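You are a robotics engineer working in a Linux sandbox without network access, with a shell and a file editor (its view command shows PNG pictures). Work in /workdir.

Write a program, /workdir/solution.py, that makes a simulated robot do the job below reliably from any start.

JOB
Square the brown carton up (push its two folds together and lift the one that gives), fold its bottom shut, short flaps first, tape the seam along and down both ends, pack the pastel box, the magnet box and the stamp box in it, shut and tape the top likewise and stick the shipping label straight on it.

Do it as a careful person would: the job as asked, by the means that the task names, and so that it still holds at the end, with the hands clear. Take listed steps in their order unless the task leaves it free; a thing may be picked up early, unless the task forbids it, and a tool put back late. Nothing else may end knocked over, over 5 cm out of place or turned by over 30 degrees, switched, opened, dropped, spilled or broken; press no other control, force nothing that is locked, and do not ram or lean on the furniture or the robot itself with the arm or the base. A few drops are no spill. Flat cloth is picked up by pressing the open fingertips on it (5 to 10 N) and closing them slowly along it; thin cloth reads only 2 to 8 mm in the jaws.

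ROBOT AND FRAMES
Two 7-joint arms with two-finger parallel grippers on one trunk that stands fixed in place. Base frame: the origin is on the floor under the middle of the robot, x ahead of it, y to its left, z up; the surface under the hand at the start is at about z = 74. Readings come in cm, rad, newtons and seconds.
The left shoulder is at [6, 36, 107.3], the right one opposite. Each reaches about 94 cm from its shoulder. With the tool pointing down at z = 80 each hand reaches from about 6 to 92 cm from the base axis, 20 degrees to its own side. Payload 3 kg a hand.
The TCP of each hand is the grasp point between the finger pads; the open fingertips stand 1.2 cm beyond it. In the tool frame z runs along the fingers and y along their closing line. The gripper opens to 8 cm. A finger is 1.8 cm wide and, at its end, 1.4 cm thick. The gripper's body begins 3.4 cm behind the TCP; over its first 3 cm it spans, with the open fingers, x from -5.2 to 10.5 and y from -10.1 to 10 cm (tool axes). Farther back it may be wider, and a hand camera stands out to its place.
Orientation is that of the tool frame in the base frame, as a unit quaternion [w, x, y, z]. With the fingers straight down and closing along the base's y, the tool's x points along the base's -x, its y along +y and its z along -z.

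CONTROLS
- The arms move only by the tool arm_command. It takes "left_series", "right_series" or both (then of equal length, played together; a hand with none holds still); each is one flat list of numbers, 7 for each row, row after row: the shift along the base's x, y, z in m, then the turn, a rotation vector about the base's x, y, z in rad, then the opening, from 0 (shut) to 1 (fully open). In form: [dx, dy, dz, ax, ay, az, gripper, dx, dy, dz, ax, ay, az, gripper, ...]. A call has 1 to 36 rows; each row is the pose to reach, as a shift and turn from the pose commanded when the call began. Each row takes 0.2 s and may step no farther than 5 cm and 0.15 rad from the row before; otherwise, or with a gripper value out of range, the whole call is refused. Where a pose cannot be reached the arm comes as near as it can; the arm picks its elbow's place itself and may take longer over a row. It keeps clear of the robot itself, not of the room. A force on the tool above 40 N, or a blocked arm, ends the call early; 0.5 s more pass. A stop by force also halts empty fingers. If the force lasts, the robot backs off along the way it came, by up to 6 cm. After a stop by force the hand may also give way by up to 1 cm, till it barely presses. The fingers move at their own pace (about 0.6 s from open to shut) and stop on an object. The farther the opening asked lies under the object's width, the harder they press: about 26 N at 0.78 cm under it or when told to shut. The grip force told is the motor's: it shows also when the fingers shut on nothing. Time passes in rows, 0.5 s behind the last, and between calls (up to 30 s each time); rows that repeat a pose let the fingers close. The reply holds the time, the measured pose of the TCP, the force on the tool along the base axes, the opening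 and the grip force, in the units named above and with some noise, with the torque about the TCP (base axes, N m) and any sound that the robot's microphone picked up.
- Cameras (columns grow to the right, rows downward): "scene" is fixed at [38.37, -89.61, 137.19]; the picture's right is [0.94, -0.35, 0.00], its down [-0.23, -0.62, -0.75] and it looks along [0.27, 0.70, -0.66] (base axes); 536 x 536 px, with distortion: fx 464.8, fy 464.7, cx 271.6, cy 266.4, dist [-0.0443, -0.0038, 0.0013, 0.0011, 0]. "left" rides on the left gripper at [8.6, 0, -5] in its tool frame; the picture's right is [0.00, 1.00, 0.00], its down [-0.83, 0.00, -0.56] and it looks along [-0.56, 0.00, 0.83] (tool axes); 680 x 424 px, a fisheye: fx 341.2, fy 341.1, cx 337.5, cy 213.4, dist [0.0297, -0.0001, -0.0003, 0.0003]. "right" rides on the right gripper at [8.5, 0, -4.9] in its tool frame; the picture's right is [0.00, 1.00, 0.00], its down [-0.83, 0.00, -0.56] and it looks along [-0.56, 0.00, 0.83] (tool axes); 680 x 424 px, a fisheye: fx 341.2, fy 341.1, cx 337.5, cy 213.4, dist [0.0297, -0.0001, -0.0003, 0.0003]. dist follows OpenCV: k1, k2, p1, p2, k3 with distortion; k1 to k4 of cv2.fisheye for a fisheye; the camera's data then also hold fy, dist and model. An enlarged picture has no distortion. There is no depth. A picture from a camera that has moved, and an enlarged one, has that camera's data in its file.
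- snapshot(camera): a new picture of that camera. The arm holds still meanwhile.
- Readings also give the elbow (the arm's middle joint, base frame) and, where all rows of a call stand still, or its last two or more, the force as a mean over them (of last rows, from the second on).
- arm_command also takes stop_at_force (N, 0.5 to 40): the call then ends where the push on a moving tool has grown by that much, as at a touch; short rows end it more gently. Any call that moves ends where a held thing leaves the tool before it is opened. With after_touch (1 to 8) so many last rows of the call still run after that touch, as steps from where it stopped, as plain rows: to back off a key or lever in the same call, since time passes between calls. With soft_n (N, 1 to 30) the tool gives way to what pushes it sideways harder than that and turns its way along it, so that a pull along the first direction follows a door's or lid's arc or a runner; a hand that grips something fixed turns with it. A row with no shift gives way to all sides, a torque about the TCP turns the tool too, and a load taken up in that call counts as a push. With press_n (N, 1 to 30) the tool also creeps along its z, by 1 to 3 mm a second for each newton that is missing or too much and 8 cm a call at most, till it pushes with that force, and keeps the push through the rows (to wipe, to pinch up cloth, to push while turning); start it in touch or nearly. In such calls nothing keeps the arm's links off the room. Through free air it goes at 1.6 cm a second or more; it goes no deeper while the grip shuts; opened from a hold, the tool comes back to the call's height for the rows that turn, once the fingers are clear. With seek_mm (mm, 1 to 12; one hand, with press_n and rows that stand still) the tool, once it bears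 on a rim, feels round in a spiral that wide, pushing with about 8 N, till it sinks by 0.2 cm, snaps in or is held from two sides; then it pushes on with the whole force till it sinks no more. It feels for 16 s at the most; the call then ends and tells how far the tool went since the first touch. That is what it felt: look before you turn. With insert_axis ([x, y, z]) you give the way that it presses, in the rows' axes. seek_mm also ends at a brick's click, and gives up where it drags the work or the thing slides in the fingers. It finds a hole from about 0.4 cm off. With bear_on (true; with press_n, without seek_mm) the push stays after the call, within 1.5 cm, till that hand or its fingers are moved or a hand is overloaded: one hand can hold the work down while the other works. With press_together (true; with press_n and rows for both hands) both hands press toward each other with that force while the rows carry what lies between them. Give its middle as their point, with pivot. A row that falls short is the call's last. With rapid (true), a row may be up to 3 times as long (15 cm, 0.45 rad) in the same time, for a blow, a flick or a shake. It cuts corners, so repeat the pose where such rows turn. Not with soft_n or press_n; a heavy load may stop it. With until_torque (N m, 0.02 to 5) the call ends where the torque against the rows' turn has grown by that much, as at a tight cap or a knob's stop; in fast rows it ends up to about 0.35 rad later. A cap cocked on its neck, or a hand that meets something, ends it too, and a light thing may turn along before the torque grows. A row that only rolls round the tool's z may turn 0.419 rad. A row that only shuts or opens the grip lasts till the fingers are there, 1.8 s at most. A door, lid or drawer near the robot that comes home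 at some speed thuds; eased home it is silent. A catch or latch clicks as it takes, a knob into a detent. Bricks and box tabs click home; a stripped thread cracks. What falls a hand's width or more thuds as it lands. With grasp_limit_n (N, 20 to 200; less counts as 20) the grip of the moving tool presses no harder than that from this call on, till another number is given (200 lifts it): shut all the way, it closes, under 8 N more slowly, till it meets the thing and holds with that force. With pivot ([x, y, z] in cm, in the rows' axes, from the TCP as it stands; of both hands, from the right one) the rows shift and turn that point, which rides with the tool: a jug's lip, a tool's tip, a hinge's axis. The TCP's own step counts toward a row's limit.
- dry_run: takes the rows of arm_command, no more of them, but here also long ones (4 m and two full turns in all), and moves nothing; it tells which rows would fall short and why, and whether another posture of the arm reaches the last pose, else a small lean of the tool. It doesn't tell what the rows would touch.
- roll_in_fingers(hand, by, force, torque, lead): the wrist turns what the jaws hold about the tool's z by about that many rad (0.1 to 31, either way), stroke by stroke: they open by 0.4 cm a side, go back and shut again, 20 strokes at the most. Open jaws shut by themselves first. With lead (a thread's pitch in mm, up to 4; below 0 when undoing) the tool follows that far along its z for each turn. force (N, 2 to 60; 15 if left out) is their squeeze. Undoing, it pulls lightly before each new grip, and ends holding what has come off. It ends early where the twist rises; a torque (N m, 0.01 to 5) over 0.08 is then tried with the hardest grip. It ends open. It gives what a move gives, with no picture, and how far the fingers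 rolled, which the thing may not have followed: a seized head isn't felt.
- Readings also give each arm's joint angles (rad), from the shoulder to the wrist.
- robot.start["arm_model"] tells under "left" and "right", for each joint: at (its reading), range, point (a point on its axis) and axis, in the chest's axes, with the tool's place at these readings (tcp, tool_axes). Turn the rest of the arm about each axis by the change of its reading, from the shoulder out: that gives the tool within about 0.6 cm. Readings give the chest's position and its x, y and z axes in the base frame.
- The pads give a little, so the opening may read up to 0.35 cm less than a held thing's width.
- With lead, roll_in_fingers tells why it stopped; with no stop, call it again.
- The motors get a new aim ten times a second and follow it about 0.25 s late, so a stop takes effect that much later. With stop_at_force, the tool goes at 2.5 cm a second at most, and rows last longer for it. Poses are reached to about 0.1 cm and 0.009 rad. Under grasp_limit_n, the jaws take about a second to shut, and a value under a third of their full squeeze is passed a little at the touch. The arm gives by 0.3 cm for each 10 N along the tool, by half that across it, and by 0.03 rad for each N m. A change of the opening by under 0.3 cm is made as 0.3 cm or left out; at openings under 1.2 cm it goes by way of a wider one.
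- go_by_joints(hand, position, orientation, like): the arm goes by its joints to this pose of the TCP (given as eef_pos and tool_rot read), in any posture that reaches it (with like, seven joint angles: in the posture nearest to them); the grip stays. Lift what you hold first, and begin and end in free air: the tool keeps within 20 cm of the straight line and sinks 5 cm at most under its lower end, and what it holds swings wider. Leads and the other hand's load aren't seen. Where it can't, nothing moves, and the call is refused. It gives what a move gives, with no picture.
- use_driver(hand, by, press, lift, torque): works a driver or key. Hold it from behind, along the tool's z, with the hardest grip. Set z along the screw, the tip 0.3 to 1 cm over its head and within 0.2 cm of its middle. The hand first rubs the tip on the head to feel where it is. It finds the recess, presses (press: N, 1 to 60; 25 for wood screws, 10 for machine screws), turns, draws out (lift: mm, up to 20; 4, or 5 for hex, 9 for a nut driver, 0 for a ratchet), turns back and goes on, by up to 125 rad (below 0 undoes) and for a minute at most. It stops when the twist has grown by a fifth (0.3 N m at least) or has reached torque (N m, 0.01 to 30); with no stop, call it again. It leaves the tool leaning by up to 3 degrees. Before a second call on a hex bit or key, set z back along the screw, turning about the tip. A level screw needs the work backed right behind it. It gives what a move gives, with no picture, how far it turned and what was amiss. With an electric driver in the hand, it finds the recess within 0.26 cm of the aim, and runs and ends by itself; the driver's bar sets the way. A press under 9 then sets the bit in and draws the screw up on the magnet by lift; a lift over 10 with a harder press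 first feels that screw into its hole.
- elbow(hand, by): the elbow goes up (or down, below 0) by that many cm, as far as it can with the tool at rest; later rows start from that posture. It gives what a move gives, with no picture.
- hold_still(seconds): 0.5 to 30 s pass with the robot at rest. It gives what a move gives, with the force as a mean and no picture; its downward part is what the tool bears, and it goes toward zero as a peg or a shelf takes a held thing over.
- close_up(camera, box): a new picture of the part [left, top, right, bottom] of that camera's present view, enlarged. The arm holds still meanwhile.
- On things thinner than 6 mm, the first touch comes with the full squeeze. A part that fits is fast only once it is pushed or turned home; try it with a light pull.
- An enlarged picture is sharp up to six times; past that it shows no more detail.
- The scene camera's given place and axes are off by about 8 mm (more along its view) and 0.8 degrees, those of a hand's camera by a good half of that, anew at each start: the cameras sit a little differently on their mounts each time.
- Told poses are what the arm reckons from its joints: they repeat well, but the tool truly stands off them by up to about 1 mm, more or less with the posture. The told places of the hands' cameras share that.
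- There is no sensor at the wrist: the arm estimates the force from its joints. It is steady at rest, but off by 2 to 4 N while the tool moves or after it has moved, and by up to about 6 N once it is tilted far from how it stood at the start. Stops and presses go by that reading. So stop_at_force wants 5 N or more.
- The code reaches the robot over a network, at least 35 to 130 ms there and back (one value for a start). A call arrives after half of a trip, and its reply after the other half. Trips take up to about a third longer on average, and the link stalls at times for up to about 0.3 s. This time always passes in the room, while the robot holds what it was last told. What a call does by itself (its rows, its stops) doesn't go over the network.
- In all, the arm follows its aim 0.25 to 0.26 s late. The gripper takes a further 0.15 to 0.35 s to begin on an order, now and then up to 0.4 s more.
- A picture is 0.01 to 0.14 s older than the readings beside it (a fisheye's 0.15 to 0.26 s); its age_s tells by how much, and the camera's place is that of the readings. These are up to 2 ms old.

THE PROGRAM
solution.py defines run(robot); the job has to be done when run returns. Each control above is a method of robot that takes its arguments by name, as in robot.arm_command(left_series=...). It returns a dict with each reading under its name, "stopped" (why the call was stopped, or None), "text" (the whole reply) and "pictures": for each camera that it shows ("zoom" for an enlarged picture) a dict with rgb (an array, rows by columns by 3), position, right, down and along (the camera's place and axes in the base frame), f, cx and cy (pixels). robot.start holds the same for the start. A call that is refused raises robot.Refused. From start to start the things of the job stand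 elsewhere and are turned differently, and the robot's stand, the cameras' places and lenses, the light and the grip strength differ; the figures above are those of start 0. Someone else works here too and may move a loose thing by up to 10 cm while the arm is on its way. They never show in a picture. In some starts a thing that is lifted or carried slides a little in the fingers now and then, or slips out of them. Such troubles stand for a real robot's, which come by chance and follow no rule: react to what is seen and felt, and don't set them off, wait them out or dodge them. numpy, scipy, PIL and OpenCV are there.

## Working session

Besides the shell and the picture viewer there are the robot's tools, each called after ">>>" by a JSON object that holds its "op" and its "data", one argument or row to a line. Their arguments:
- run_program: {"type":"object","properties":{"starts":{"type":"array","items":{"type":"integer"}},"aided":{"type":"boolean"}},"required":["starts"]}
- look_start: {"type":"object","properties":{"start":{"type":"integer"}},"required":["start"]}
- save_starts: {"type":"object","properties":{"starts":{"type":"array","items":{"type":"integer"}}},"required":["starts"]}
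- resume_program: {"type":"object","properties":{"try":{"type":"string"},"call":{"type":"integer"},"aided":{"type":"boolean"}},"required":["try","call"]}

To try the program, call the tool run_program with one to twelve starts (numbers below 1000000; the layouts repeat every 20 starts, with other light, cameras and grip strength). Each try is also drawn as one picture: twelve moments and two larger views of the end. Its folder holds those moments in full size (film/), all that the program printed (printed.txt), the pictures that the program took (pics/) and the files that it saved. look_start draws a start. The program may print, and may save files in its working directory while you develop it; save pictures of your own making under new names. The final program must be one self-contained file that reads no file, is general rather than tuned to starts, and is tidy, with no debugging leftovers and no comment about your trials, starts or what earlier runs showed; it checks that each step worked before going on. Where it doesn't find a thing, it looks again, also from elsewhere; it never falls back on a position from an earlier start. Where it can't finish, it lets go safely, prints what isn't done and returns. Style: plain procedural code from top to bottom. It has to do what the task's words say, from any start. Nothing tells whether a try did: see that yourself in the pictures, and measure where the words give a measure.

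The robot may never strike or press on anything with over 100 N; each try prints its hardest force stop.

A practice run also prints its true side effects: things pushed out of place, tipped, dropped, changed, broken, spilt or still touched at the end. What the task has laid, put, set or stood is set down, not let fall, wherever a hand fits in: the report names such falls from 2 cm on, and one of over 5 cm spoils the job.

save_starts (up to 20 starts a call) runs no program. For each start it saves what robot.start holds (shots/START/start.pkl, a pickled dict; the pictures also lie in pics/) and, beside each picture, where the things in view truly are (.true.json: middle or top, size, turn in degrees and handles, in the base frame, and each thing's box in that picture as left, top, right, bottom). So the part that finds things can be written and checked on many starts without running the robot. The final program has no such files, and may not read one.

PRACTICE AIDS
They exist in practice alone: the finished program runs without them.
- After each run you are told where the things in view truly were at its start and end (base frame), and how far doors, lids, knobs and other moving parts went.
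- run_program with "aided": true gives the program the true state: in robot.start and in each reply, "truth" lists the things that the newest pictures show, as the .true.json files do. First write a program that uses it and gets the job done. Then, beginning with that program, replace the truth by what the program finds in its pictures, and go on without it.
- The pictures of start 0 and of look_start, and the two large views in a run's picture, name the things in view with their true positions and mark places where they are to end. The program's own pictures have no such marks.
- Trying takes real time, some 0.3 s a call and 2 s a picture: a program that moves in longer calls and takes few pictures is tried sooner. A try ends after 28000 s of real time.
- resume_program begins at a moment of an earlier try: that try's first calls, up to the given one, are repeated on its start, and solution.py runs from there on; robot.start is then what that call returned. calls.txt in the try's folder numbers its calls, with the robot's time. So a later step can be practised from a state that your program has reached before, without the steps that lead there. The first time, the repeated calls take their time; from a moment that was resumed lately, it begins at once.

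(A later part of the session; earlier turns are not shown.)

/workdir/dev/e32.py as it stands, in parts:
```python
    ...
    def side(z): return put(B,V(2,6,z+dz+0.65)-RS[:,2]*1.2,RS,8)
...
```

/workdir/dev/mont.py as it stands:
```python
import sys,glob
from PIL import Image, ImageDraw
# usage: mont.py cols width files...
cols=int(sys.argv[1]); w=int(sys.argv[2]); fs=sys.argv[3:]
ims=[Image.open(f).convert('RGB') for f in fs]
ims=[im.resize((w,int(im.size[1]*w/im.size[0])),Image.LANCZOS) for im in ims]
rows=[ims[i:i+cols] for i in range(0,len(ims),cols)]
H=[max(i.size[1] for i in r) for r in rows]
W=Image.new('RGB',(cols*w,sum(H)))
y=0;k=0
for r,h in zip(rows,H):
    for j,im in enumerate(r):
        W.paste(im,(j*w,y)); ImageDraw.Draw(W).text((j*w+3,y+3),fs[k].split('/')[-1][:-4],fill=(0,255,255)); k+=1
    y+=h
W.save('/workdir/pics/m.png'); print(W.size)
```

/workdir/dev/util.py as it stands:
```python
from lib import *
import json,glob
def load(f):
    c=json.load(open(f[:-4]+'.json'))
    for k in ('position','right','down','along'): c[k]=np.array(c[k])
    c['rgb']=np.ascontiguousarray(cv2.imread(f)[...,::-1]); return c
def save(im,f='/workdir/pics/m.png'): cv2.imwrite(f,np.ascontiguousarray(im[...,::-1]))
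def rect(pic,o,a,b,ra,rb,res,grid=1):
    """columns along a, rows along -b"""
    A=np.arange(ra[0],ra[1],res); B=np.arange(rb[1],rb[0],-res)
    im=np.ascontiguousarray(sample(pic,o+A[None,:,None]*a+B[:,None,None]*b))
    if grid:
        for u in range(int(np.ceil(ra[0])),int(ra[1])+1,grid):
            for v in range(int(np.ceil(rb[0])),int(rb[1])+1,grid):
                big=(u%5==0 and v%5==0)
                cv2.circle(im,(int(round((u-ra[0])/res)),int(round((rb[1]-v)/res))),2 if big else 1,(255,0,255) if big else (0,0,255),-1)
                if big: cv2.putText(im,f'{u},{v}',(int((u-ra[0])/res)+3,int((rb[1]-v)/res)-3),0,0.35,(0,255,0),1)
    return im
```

View /workdir/pics/m.png

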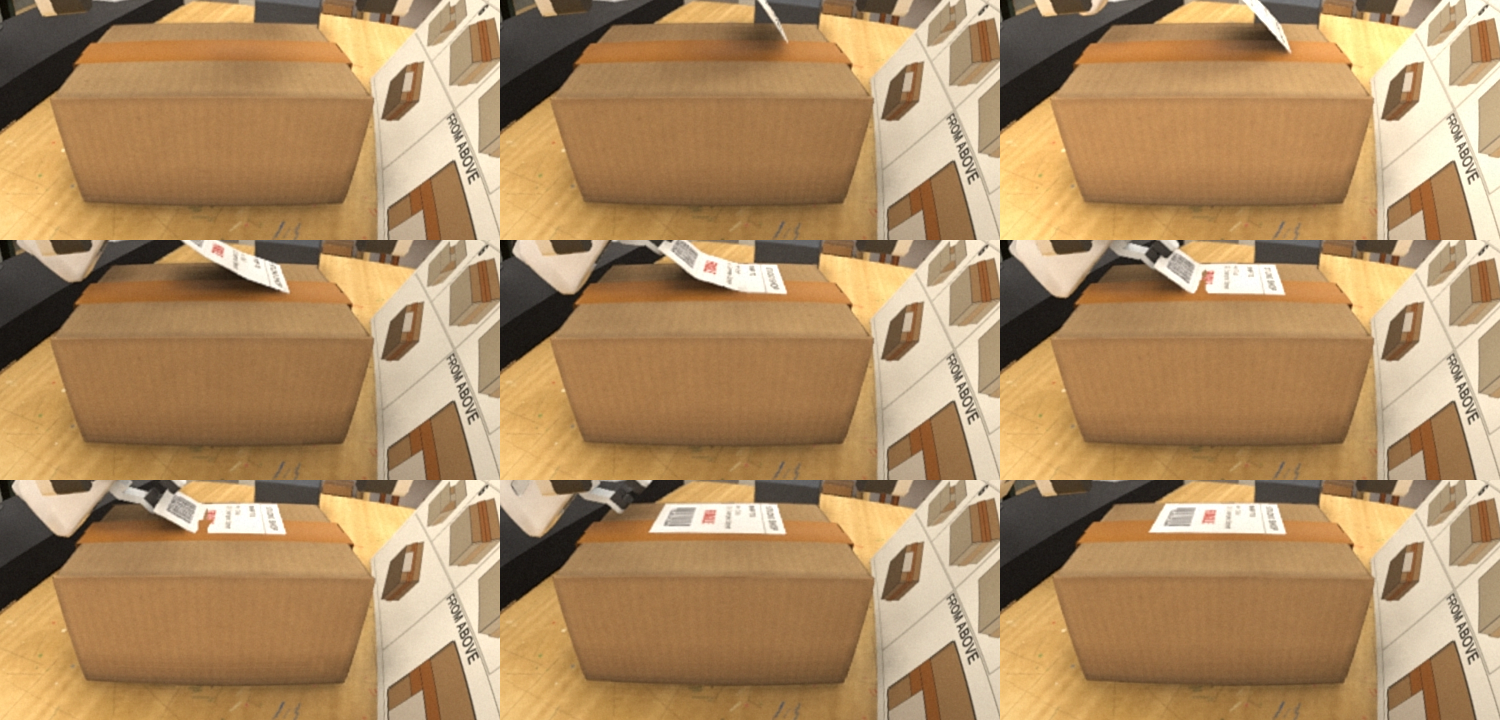

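```bash
cd /workdir/dev; cat lay2.py | head -30; python3 - <<'EOF'
import json,glob,pickle
import numpy as np
for s in range(20):
    T={}
    for f in glob.glob(f'/workdir/shots/{s}/pics/*.true.json'):
        for t in json.load(open(f))['things']: T[t['name']]=t
    st=pickle.load(open(f'/workdir/shots/{s}/start.pkl','rb'))
    print(s,{t['foot_top_z'][0] for k,t in T.items() if 'foot_top_z' in t and 'ship' not in k},np.round(st['chest position'],1).tolist(),np.round(st['chest axes'][0],3).tolist(),st['left_eef_pos'],st['right_eef_pos'],st['left_tool_rot'],st['right_tool_rot'])
print([k for k in st]); print({k:(v if k!='rgb' else 0) for k,v in st['pictures']['left'].items()})
EOF
```

```text
from util import *
import pickle
ims=[]
for s in range(20):
    st_=pickle.load(open(f'/workdir/shots/{s}/start.pkl','rb'))
    acc=np.zeros((250,300,3)); 
    for cam in ('scene','left','right'):
        p=st_['pictures'][cam]
        im=plan_view(p,74,10,110,-80,40,0.4).astype(float)
        ok=(im.sum(2)>0)
        wood=(im[...,0]>im[...,2]*1.25)&(im[...,0]>80)
        cur=(acc[...,0]>acc[...,2]*1.25)&(acc[...,0]>80)
        m=ok&((acc.sum(2)==0)|(wood&~cur)|(wood&(cam!='scene')))
        acc[m]=im[m]
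    im=np.ascontiguousarray(acc.astype(np.uint8))
    for x in range(20,110,10): cv2.line(im,(0,int((110-x)/0.4)),(8,int((110-x)/0.4)),(0,0,255),1); cv2.putText(im,str(x),(10,int((110-x)/0.4)+3),0,0.3,(0,0,255),1)
    for y in range(-60,40,20): cv2.putText(im,str(y),(int((40-y)/0.4)-6,245),0,0.3,(0,255,255),1)
    cv2.putText(im,str(s),(270,15),0,0.5,(0,255,0),2)
    ims.append(im)
save(np.vstack([np.hstack(ims[i:i+5]) for i in range(0,20,5)]))
0 {74.0} [-0.0, 0.0, 107.3] [1.0, 0.0, 0.0] [62.84, 3.88, 100.38] [56.03, -41.33, 103.28] [0.0, 0.0, 1.0, 0.0] [0.0, 0.0, 1.0, 0.0]
1 {74.0} [-0.0, 0.0, 107.3] [1.0, 0.0, 0.0] [55.69, 20.89, 104.65] [57.48, -33.69, 103.05] [0.0, 0.0, 1.0, 0.0] [-0.001, 0.0, 1.0, -0.002]
2 {74.0} [-0.0, -0.0, 107.3] [1.0, 0.0, 0.0] [65.87, 18.61, 106.37] [52.25, -36.68, 101.13] [0.0, 0.0, 1.0, 0.0] [-0.001, 0.001, 1.0, 0.0]
3 {74.0} [0.0, -0.0, 107.3] [1.0, 0.0, 0.0] [60.02, 20.16, 98.39] [48.05, -25.58, 99.72] [0.001, 0.0, 1.0, 0.0] [0.0, -0.001, 1.0, -0.001]
4 {74.0} [0.0, 0.0, 107.3] [1.0, 0.0, 0.0] [56.28, 3.52, 99.64] [51.83, -33.8, 99.03] [0.0, 0.0, 1.0, 0.0] [0.001, -0.001, 1.0, 0.0]
5 {74.0} [0.0, 0.0, 107.3] [1.0, 0.0, 0.0] [57.74, 23.86, 103.08] [61.48, -29.41, 99.14] [0.0, 0.001, 1.0, 0.0] [0.0, 0.0, 1.0, 0.0]
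6 {74.0} [0.0, 0.0, 107.3] [1.0, 0.0, 0.0] [62.29, 26.89, 98.74] [53.01, -19.26, 107.38] [0.0, 0.0, 1.0, 0.0] [0.0, 0.0, 1.0, 0.0]
7 {74.0} [0.0, -0.0, 107.3] [1.0, 0.0, 0.0] [63.45, 20.66, 108.1] [53.13, -25.38, 105.55] [0.0, 0.0, 1.0, 0.0] [0.0, 0.0, 1.0, 0.0]
8 {74.0} [0.0, 0.0, 107.3] [1.0, 0.0, 0.0] [41.7, 58.09, 102.78] [44.79, -26.17, 102.94] [0.0, -0.001, 1.0, 0.0] [0.0, 0.0, 1.0, 0.0]
9 {74.0} [0.0, 0.0, 107.3] [1.0, 0.0, 0.0] [66.82, 14.87, 98.19] [57.1, -27.66, 101.33] [0.0, -0.002, 1.0, 0.0] [0.0, -0.001, 1.0, 0.0]
10 {74.0} [0.0, -0.0, 107.3] [1.0, 0.0, 0.0] [66.19, 11.58, 101.6] [48.25, -33.37, 108.36] [0.001, -0.001, 1.0, 0.0] [0.0, 0.0, 1.0, 0.0]
11 {74.0} [-0.0, -0.0, 107.3] [1.0, 0.0, 0.0] [63.31, 24.19, 97.64] [57.97, -26.94, 98.75] [0.0, -0.001, 1.0, 0.0] [0.0, -0.001, 1.0, 0.0]
12 {74.0} [0.0, -0.0, 107.3] [1.0, 0.0, 0.0] [40.79, 4.65, 105.53] [55.97, -33.68, 100.72] [0.0, -0.001, 1.0, 0.0] [0.0, -0.001, 1.0, 0.0]
13 {74.0} [0.0, -0.0, 107.3] [1.0, 0.0, 0.0] [54.53, 18.52, 98.06] [50.96, -18.69, 97.86] [0.0, -0.001, 1.0, -0.001] [0.0, 0.0, 1.0, 0.0]
14 {74.0} [-0.0, -0.0, 107.3] [1.0, 0.0, 0.0] [40.88, 4.07, 105.87] [53.97, -40.42, 105.21] [0.0, -0.001, 1.0, 0.0] [0.0, 0.0, 1.0, 0.0]
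15 {74.0} [-0.0, 0.0, 107.3] [1.0, 0.0, 0.0] [62.09, 22.29, 98.73] [61.92, -31.77, 103.11] [-0.001, 0.0, 1.0, 0.0] [0.0, 0.0, 1.0, 0.0]
16 {74.0} [0.0, -0.0, 107.3] [1.0, 0.0, 0.0] [47.9, 7.34, 101.35] [48.64, -32.61, 98.7] [0.001, 0.001, 1.0, 0.0] [0.0, -0.001, 1.0, 0.0]
17 {74.0} [-0.0, -0.0, 107.3] [1.0, 0.0, 0.0] [48.0, 7.04, 101.02] [47.58, -38.81, 100.44] [0.0, 0.0, 1.0, 0.0] [0.001, 0.0, 1.0, -0.001]
18 {74.0} [-0.0, -0.0, 107.3] [1.0, 0.0, 0.0] [54.59, 27.87, 98.83] [66.03, -16.22, 107.24] [-0.001, 0.0, 1.0, 0.0] [0.0, 0.0, 1.0, 0.0]
19 {74.0} [0.0, -0.0, 107.3] [1.0, 0.0, 0.0] [59.24, 11.82, 98.64] [46.13, -38.08, 105.61] [0.0, 0.0, 1.0, 0.0] [0.0, 0.0, 1.0, 0.0]
['stopped', 'text', 'clock', 'left_eef_pos', 'left_tool_rot', 'left_contact_force', 'left_wrist_torque', 'left_gripper_width', 'left_grasp_force', 'left_joint angles', 'left_elbow', 'right_eef_pos', 'right_tool_rot', 'right_contact_force', 'right_wrist_torque', 'right_gripper_width', 'right_grasp_force', 'right_joint angles', 'right_elbow', 'chest position', 'chest axes', 'pictures', 'arm_model']
{'position': array([ 50.64,  11.82, 103.7 ]), 'right': array([-4.e-04,  1.e+00, -1.e-03]), 'down': array([0.8269, 0.0009, 0.5623]), 'along': array([ 5.623e-01, -6.000e-04, -8.269e-01]), 'f': 341.2, 'cx': 337.5, 'cy': 213.4, 'fy': 341.1, 'dist': array([ 0.0297, -0.0001, -0.0003,  0.0003]), 'model': 'fisheye', 'age_s': 0.228, 'rgb': 0}
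```

```bash
mkdir -p /workdir/src && cd /workdir/src && cat > a_base.py <<'EOF'
"""Squares a flat carton up, tapes its bottom, packs three boxes, tapes its top and labels it.

Lengths are in cm and angles in degrees. A pose is (position, rotation matrix); a way point is
(position, rotation, opening), where None keeps the value before.
"""
import cv2
import numpy as np
from scipy.optimize import least_squares, minimize
from scipy.spatial.transform import Rotation

HANDS = ('left', 'right')
SIDES = (('left', 1), ('right', -1))
X, Y, Z = np.eye(3)
TABLE = 74.0
TIP = 1.2                   # fingertips beyond the TCP
S = {}                      # the robot, its last readings and commands, and what has been seen


class Failed(Exception):
    """A step that could not be done."""


def need(ok, trouble):
    if not ok:
        raise Failed(trouble)


# ---------------------------------------------------------------- geometry

def V(*values):
    return np.array(values, float)


def sin(deg):
    return np.sin(np.radians(deg))


def cos(deg):
    return np.cos(np.radians(deg))


def unit(v):
    return v / np.linalg.norm(v, axis=-1, keepdims=True)


def turn_by(vector):
    return Rotation.from_rotvec(vector).as_matrix()


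def rot(axis, deg):
    return turn_by(axis * np.radians(deg))


def rotvec(R):
    return Rotation.from_matrix(R).as_rotvec()


def frame(z, x):
    z = unit(z)
    x = unit(x - z * (x @ z))
    return np.column_stack([x, np.cross(z, x), z])


def down(yaw):
    """Fingers straight down; at yaw 0 they close along y and the camera is on the robot's side."""
    return rot(Z, yaw) @ frame(-Z, -X)


def azimuth(v):
    return float(np.degrees(np.arctan2(v[1], v[0])))


def wrap(deg, period=360):
    return (deg + period / 2) % period - period / 2


def site(x, y, yaw):
    """A frame that lies on the table."""
    return V(x, y, TABLE), rot(Z, yaw)


def plan_of(B):
    return V(B[0][0], B[0][1], azimuth(B[1][:, 0]))


def to_base(B, points):
    return B[0] + np.asarray(points, float) @ B[1].T


def to_frame(B, points):
    return (np.asarray(points, float) - B[0]) @ B[1]


def tips_at(B, point, R, opening=None):
    """The way point that puts the fingertips at a point; point and R are given in the frame B."""
    return to_base(B, point - R[:, 2] * TIP), B[1] @ R, opening


def raised(way, by):
    return (way[0] + Z * by,) + tuple(way[1:])


# ---------------------------------------------------------------- arm model

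SHOULDER = V(6, 36, 107.3)
JOINT_LOW = V(-2.86, -1.73, -2.86, 0.1, -2.86, -0.58, -3.65)
JOINT_HIGH = V(2.86, 1.73, 2.86, 3.04, 2.86, 3.12, 2.08)
MIRROR = V(1, -1, 1)


def postures(p, R):
    """Every posture of the left arm that reaches a pose, sampled over the last joint.

    Returns the joint angles and the places of elbow and wrist, counted from the shoulder.
    """
    q7 = np.linspace(JOINT_LOW[6], JOINT_HIGH[6], 200)
    c, s = np.cos(q7)[:, None], np.sin(q7)[:, None]
    x6, y6 = c * R[:, 0] + s * R[:, 1], c * R[:, 1] - s * R[:, 0]
    wrist = p + 8.8 * x6 - 20.7 * R[:, 2] - SHOULDER
    upper, fore = np.hypot(8.25, 31.6), np.hypot(8.25, 38.4)
    with np.errstate(invalid='ignore'):
        bend = np.arccos(((wrist ** 2).sum(1) - upper ** 2 - fore ** 2) / (2 * upper * fore))
        q4 = bend + np.arctan2(8.25, 31.6) + np.arctan2(8.25, 38.4)
        c4, s4 = np.cos(q4)[:, None], np.sin(q4)[:, None]
        across, along = 8.25 * c4 - 31.6 * s4 - 8.25, 8.25 * s4 + 31.6 * c4 + 38.4
        wx, wz = (wrist * x6).sum(1), wrist @ R[:, 2]
        spread = np.arccos(along[:, 0] / np.hypot(wx, wz))
    found = []
    for k in (1, -1):
        t = np.arctan2(wx, wz) + k * spread
        z4 = np.sin(t)[:, None] * x6 + np.cos(t)[:, None] * R[:, 2]
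        x4 = (wrist - along * z4) / across
        y4 = np.cross(z4, x4)
        x3, z3 = c4 * x4 + s4 * z4, c4 * z4 - s4 * x4
        q5 = np.arctan2((y6 * x4).sum(1), (y6 * y4).sum(1))
        for m in (1, -1):
            q = [np.arctan2(-m * z3[:, 1], m * z3[:, 0]), m * np.arccos(np.clip(z3[:, 2], -1, 1)),
                 np.arctan2(-m * y4[:, 2], -m * x3[:, 2]), q4, q5, (1 - t) % (2 * np.pi) - 1, q7]
            found.append(np.column_stack(q + [8.25 * x3 + 31.6 * z3, wrist]))
    found = np.vstack(found)
    found = found[np.all((found[:, :7] > JOINT_LOW) & (found[:, :7] < JOINT_HIGH), 1)]
    return found[:, :7], found[:, 7:10], found[:, 10:]


def posture(hand, p, R):
    """The easiest posture for a pose: (strain, joint angles, elbow, wrist). Under 1 is comfortable."""
    m = MIRROR if hand == 'right' else np.ones(3)
    q, elbow, wrist = postures(p * m, R * np.outer(m, m))
    if not len(q):
        return 30.0, None, None, None
    n = unit(wrist)
    out, up = unit(elbow - n * (elbow * n).sum(1)[:, None]), unit(Z - n * n[:, 2:])
    swing = np.arccos(np.clip((out * up).sum(1), -1, 1))
    room = np.minimum(q - JOINT_LOW, JOINT_HIGH - q).min(1)
    strain = (swing ** 2 + 0.11 * q[:, 4] ** 2 + 0.1 * q[:, 2] ** 2
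              + (np.maximum(0, 0.3 - room) / 0.2) ** 2 + (np.maximum(0, 0.9 - q[:, 3]) / 0.2) ** 2)
    i = np.argmin(strain)
    return float(strain[i]), q[i], (SHOULDER + elbow[i]) * m, (SHOULDER + wrist[i]) * m


# ---------------------------------------------------------------- moving

def note(reply):
    S['read'].update(reply)
    return reply


def pos(hand):
    return V(*S['read'][hand + '_eef_pos'])


def ori(hand):
    return Rotation.from_quat(np.roll(S['read'][hand + '_tool_rot'], -1)).as_matrix()


def force(hand):
    return V(*S['read'][hand + '_contact_force'])


def width(hand):
    return S['read'][hand + '_gripper_width']


def aim(hand):
    """The pose last commanded."""
    return S['aim'][hand]


def settle_aim(hand, p, R, stopped):
    """Books the commanded pose; a hand that has stopped or fallen short is booked where it is."""
    give = 0.2 + 0.04 * np.linalg.norm(force(hand))
    twist = 0.02 + 0.05 * np.linalg.norm(S['read'][hand + '_wrist_torque'])
    missed = np.linalg.norm(pos(hand) - p) > give or np.linalg.norm(rotvec(ori(hand) @ R.T)) > twist
    S['aim'][hand] = (pos(hand), ori(hand)) if stopped or missed else (p, R)


def rows_through(ways, step, turn):
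    """Cuts the way points of one or both hands into rows, the same number for each hand."""
    rows = {h: [] for h in ways}
    last = {h: aim(h) + (S['opening'][h],) for h in ways}
    for points in zip(*ways.values()):
        goal = {h: [old if new is None else new for old, new in zip(last[h], tuple(w) + (None, None))]
                for h, w in zip(ways, points)}
        shift = {h: goal[h][0] - last[h][0] for h in ways}
        swing = {h: rotvec(goal[h][1] @ last[h][1].T) for h in ways}
        n = max(max(np.linalg.norm(shift[h]) / step, np.linalg.norm(swing[h]) / np.radians(turn)) for h in ways)
        n = max(1, int(np.ceil(n - 1e-6)))
        for h in ways:
            rows[h] += [(last[h][0] + shift[h] * k / n, turn_by(swing[h] * k / n) @ last[h][1], goal[h][2])
                        for k in range(1, n + 1)]
        last = goal
    return rows


def move(ways, step=4.0, turn=8.0, **options):
    """Leads the hands through their way points; tells whether they got to the end."""
    rows = rows_through(ways, step, turn)
    S['heard'] = ''
    for i in range(0, len(next(iter(rows.values()))), 36):
        series = {}
        for h in rows:
            p0, R0 = aim(h)
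            series[h + '_series'] = [float(v) for p, R, opening in rows[h][i:i + 36]
                                     for v in (*(p - p0) / 100, *rotvec(R @ R0.T), np.clip(opening / 8, 0, 1))]
        reply = note(S['robot'].arm_command(**series, **options))
        S['heard'] += ' '.join(line for line in reply['text'].split('\n') if line.startswith('heard'))
        short = False
        for h in rows:
            p, R, S['opening'][h] = rows[h][i:i + 36][-1]
            settle_aim(h, p, R, reply['stopped'])
            short |= np.linalg.norm(aim(h)[0] - p) > 1.0 or np.linalg.norm(rotvec(aim(h)[1] @ R.T)) > 0.1
        if reply['stopped'] or short:
            return False
    return True


def go(hand, *points, **options):
    return move({hand: points}, **options)


def shift(hand, by, **options):
    return go(hand, (aim(hand)[0] + by,), **options)


def grip(hand, opening):
    go(hand, (None, None, opening))


def fly(hand, way):
    """Goes through free air to a way point and arrives in the easiest posture."""
    p, R = way[:2]
    q = posture(hand, p, R)[1]
    need(q is not None, 'the %s hand cannot reach %s' % (hand, np.round(p)))
    if np.abs(q - S['read'][hand + '_joint angles']).max() > 0.7:
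        try:
            reply = note(S['robot'].go_by_joints(hand=hand, position=p.tolist(), like=q.tolist(),
                                                 orientation=np.roll(Rotation.from_matrix(R).as_quat(), 1).tolist()))
            settle_aim(hand, p, R, reply['stopped'])
            need(not reply['stopped'], 'the %s arm met something on its way' % hand)
        except S['robot'].Refused:
            pass
    need(go(hand, way), 'the %s hand did not get to %s' % (hand, np.round(p)))


def wait(seconds):
    note(S['robot'].hold_still(seconds=seconds))


def begin(robot):
    S.clear()
    S.update(robot=robot, read=dict(robot.start), mount={h: np.zeros(6) for h in HANDS})
    S['aim'] = {h: (pos(h), ori(h)) for h in HANDS}
    S['opening'] = {h: min(8.0, width(h)) for h in HANDS}


# ---------------------------------------------------------------- cameras

def snap(hand):
    """A picture from a hand's camera, with the tool's axes at that moment."""
    wait(0.5)
    picture = dict(note(S['robot'].snapshot(camera=hand))['pictures'][hand])
    picture.update(hand=hand, tool=ori(hand), tcp=pos(hand), opening=width(hand))
    return picture


def camera_of(picture, mount=None):
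    """The camera's place and axes, corrected for how it truly sits on its mount."""
    mount = S['mount'][picture['hand']] if mount is None else mount
    axes = np.column_stack([picture['right'], picture['down'], picture['along']])
    return picture['position'] + picture['tool'] @ mount[:3], axes @ turn_by(np.radians(mount[3:]))


def project(picture, points):
    eye, axes = camera_of(picture)
    d = (points - eye) @ axes
    r = np.hypot(d[..., 0], d[..., 1]) + 1e-9
    t = np.arctan2(r, d[..., 2])
    scale = t * np.polyval(np.r_[picture['dist'][::-1], 1], t * t) / r
    uv = np.stack([picture['cx'] + picture['f'] * d[..., 0] * scale,
                   picture['cy'] + picture['fy'] * d[..., 1] * scale], -1)
    return np.where(t[..., None] < 1.25, uv, -1e3)
EOF
cat > /workdir/dev/s1.py <<'EOF'
import pickle
def run(robot):
    begin(robot)
    move({h:[(V(*pos(h)[:2],116),)] for h in HANDS})
    pics=[]
    for yaw,tilt,x,z in ((0,17,45,118),(50,10,50,110),(-90,10,50,107)):
        ok=move({h:[(V(x,y,z),rot(Z,s*yaw)@rot(Y,tilt)@down(0))] for (h,s),y in zip(SIDES,(6,-42))})
        for h in HANDS:
            p=snap(h); p['truth']=S['read'].get('truth'); pics.append(p)
        if not ok: print('short',yaw)
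    pickle.dump(pics,open('survey.pkl','wb'))
EOF
cat a_base.py ../dev/s1.py > ../solution.py
```

```text
(no output)
```

>>> {"op": "run_program", "data": {
  "starts": [0],
  "aided": true
}}

```text
start 0: the program ran to its end; ended at 17 s after 16 calls; force stops 0; side effects: none; picture: runs/047_start0/film.png
truly, at the start (base frame, cm): brown carton middle [61.0, -26.5, 74.2], turned -90.0 degrees; pastel box middle [48.6, -7.0, 75.3], turned 79.0 degrees; brown carton inside top [56.6, -26.5, 81.8], turned -90.0 degrees; magnet box middle [56.2, 10.5, 75.6], turned -86.0 degrees; stamp box middle [58.4, -8.4, 75.8], turned 36.0 degrees; shipping label middle [72.0, 2.5, 81.5], turned -90.0 degrees; label feeder middle [74.6, 2.5, 77.7], turned -90.0 degrees; brown carton back bottom flap middle [52.1, -41.5, 75.1], turned to 0.0 degrees (shut 90.0, open 0.0); brown carton back wall middle [61.0, -41.5, 75.1], turned to 178.0 degrees (shut 90.0, open 0.0); brown carton right bottom flap middle [52.5, -45.0, 74.4], turned to -0.0 degrees (shut 90.0, open 0.0); brown carton right wall middle [61.0, -45.0, 74.4], turned to 2.0 degrees (shut 90.0, open 0.0); brown carton back top flap middle [69.9, -41.5, 75.1], turned to 0.0 degrees (shut 90.0, open 0.0); brown carton right top flap middle [69.5, -45.0, 74.4], turned to -0.0 degrees (shut 90.0, open 0.0); brown carton front bottom flap middle [52.1, -26.5, 74.2], turned to 0.0 degrees (shut 90.0, open 0.0); brown carton left bottom flap middle [52.5, -23.0, 74.8], turned to 0.0 degrees (shut 90.0, open 0.0); brown carton left wall middle [61.0, -23.0, 74.8], turned to 2.0 degrees (shut 90.0, open 0.0)
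truly, at the end (base frame, cm): brown carton middle [61.0, -26.5, 74.2], turned -90.0 degrees; pastel box middle [48.6, -7.0, 75.3], turned 79.0 degrees; brown carton inside top [56.6, -26.5, 81.8], turned -90.0 degrees; magnet box middle [56.2, 10.5, 75.6], turned -86.0 degrees; stamp box middle [58.4, -8.4, 75.8], turned 36.0 degrees; shipping label middle [72.0, 2.5, 81.5], turned -90.0 degrees; brown carton back bottom flap middle [52.1, -41.5, 75.1], turned to 0.0 degrees (shut 90.0, open 0.0); brown carton right bottom flap middle [52.5, -45.0, 74.4], turned to -0.0 degrees (shut 90.0, open 0.0); brown carton back wall middle [61.0, -41.5, 75.1], turned to 178.0 degrees (shut 90.0, open 0.0); brown carton right wall middle [61.0, -45.0, 74.4], turned to 2.0 degrees (shut 90.0, open 0.0); brown carton front bottom flap middle [52.1, -26.5, 74.2], turned to 0.0 degrees (shut 90.0, open 0.0); brown carton left bottom flap middle [52.5, -23.0, 74.8], turned to 0.0 degrees (shut 90.0, open 0.0); brown carton back top flap middle [69.9, -41.5, 75.1], turned to 0.0 degrees (shut 90.0, open 0.0); brown carton right top flap middle [69.5, -45.0, 74.4], turned to -0.0 degrees (shut 90.0, open 0.0); label feeder middle [74.6, 2.5, 77.7], turned -90.0 degrees; brown carton left wall middle [61.0, -23.0, 74.8], turned to 2.0 degrees (shut 90.0, open 0.0)
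truly, parts that move: brown carton back bottom flap turns from 90 (shut) to 0 (open) degrees: 0 at the start, 0 to 0 on the way, 0 at the end; brown carton back wall turns from 90 (shut) to 0 (open) degrees: 178 at the start, 178 to 178 on the way, 178 at the end; brown carton right bottom flap turns from 90 (shut) to 0 (open) degrees: -0 at the start, -0 to -0 on the way, -0 at the end; brown carton right wall turns from 90 (shut) to 0 (open) degrees: 2 at the start, 2 to 2 on the way, 2 at the end; brown carton back top flap turns from 90 (shut) to 0 (open) degrees: 0 at the start, 0 to 0 on the way, 0 at the end; brown carton right top flap turns from 90 (shut) to 0 (open) degrees: -0 at the start, -0 to -0 on the way, -0 at the end; brown carton front bottom flap turns from 90 (shut) to 0 (open) degrees: 0 at the start, 0 to 0 on the way, 0 at the end; brown carton left bottom flap turns from 90 (shut) to 0 (open) degrees: 0 at the start, 0 to 0 on the way, 0 at the end
```

```bash
cd /workdir; ls runs/047_start0 runs/047_start0/pics | tr '\n' ' '; python3 dev/mont.py 2 680 $(ls runs/047_start0/pics/*_left.png runs/047_start0/pics/*_right.png | sort | tail -6)
```

```text
runs/047_start0: calls.txt film film.png pics printed.txt solution.py survey.pkl  runs/047_start0/pics: 000_left.json 000_left.png 000_right.json 000_right.png 000_scene.json 000_scene.png 004_left.json 004_left.png 007_right.json 007_right.png 010_left.json 010_left.png 012_right.json 012_right.png 016_left.json 016_left.png 018_right.json 018_right.png (1360, 1272)
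```

View /workdir/pics/m.png

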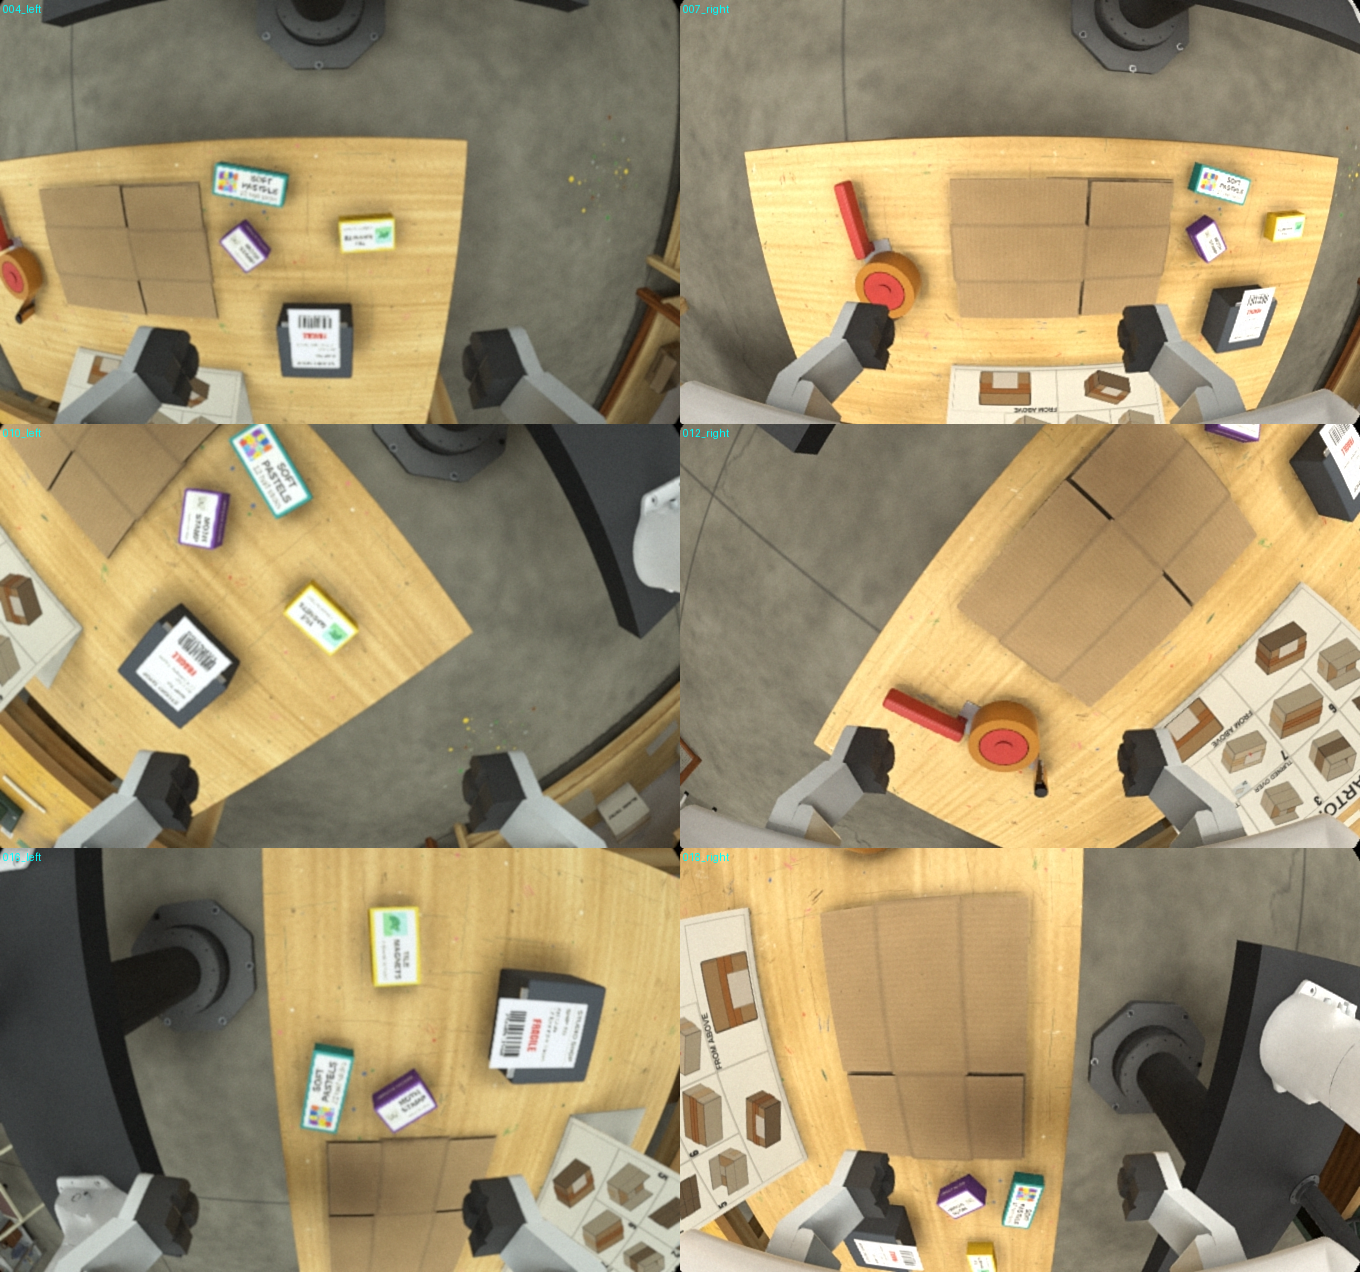

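```bash
cd /workdir/src; sed -i 's/((0,17,45,118),/((0,20,50,118),/' ../dev/s1.py; cat a_base.py ../dev/s1.py > ../solution.py
```

```text
(no output)
```

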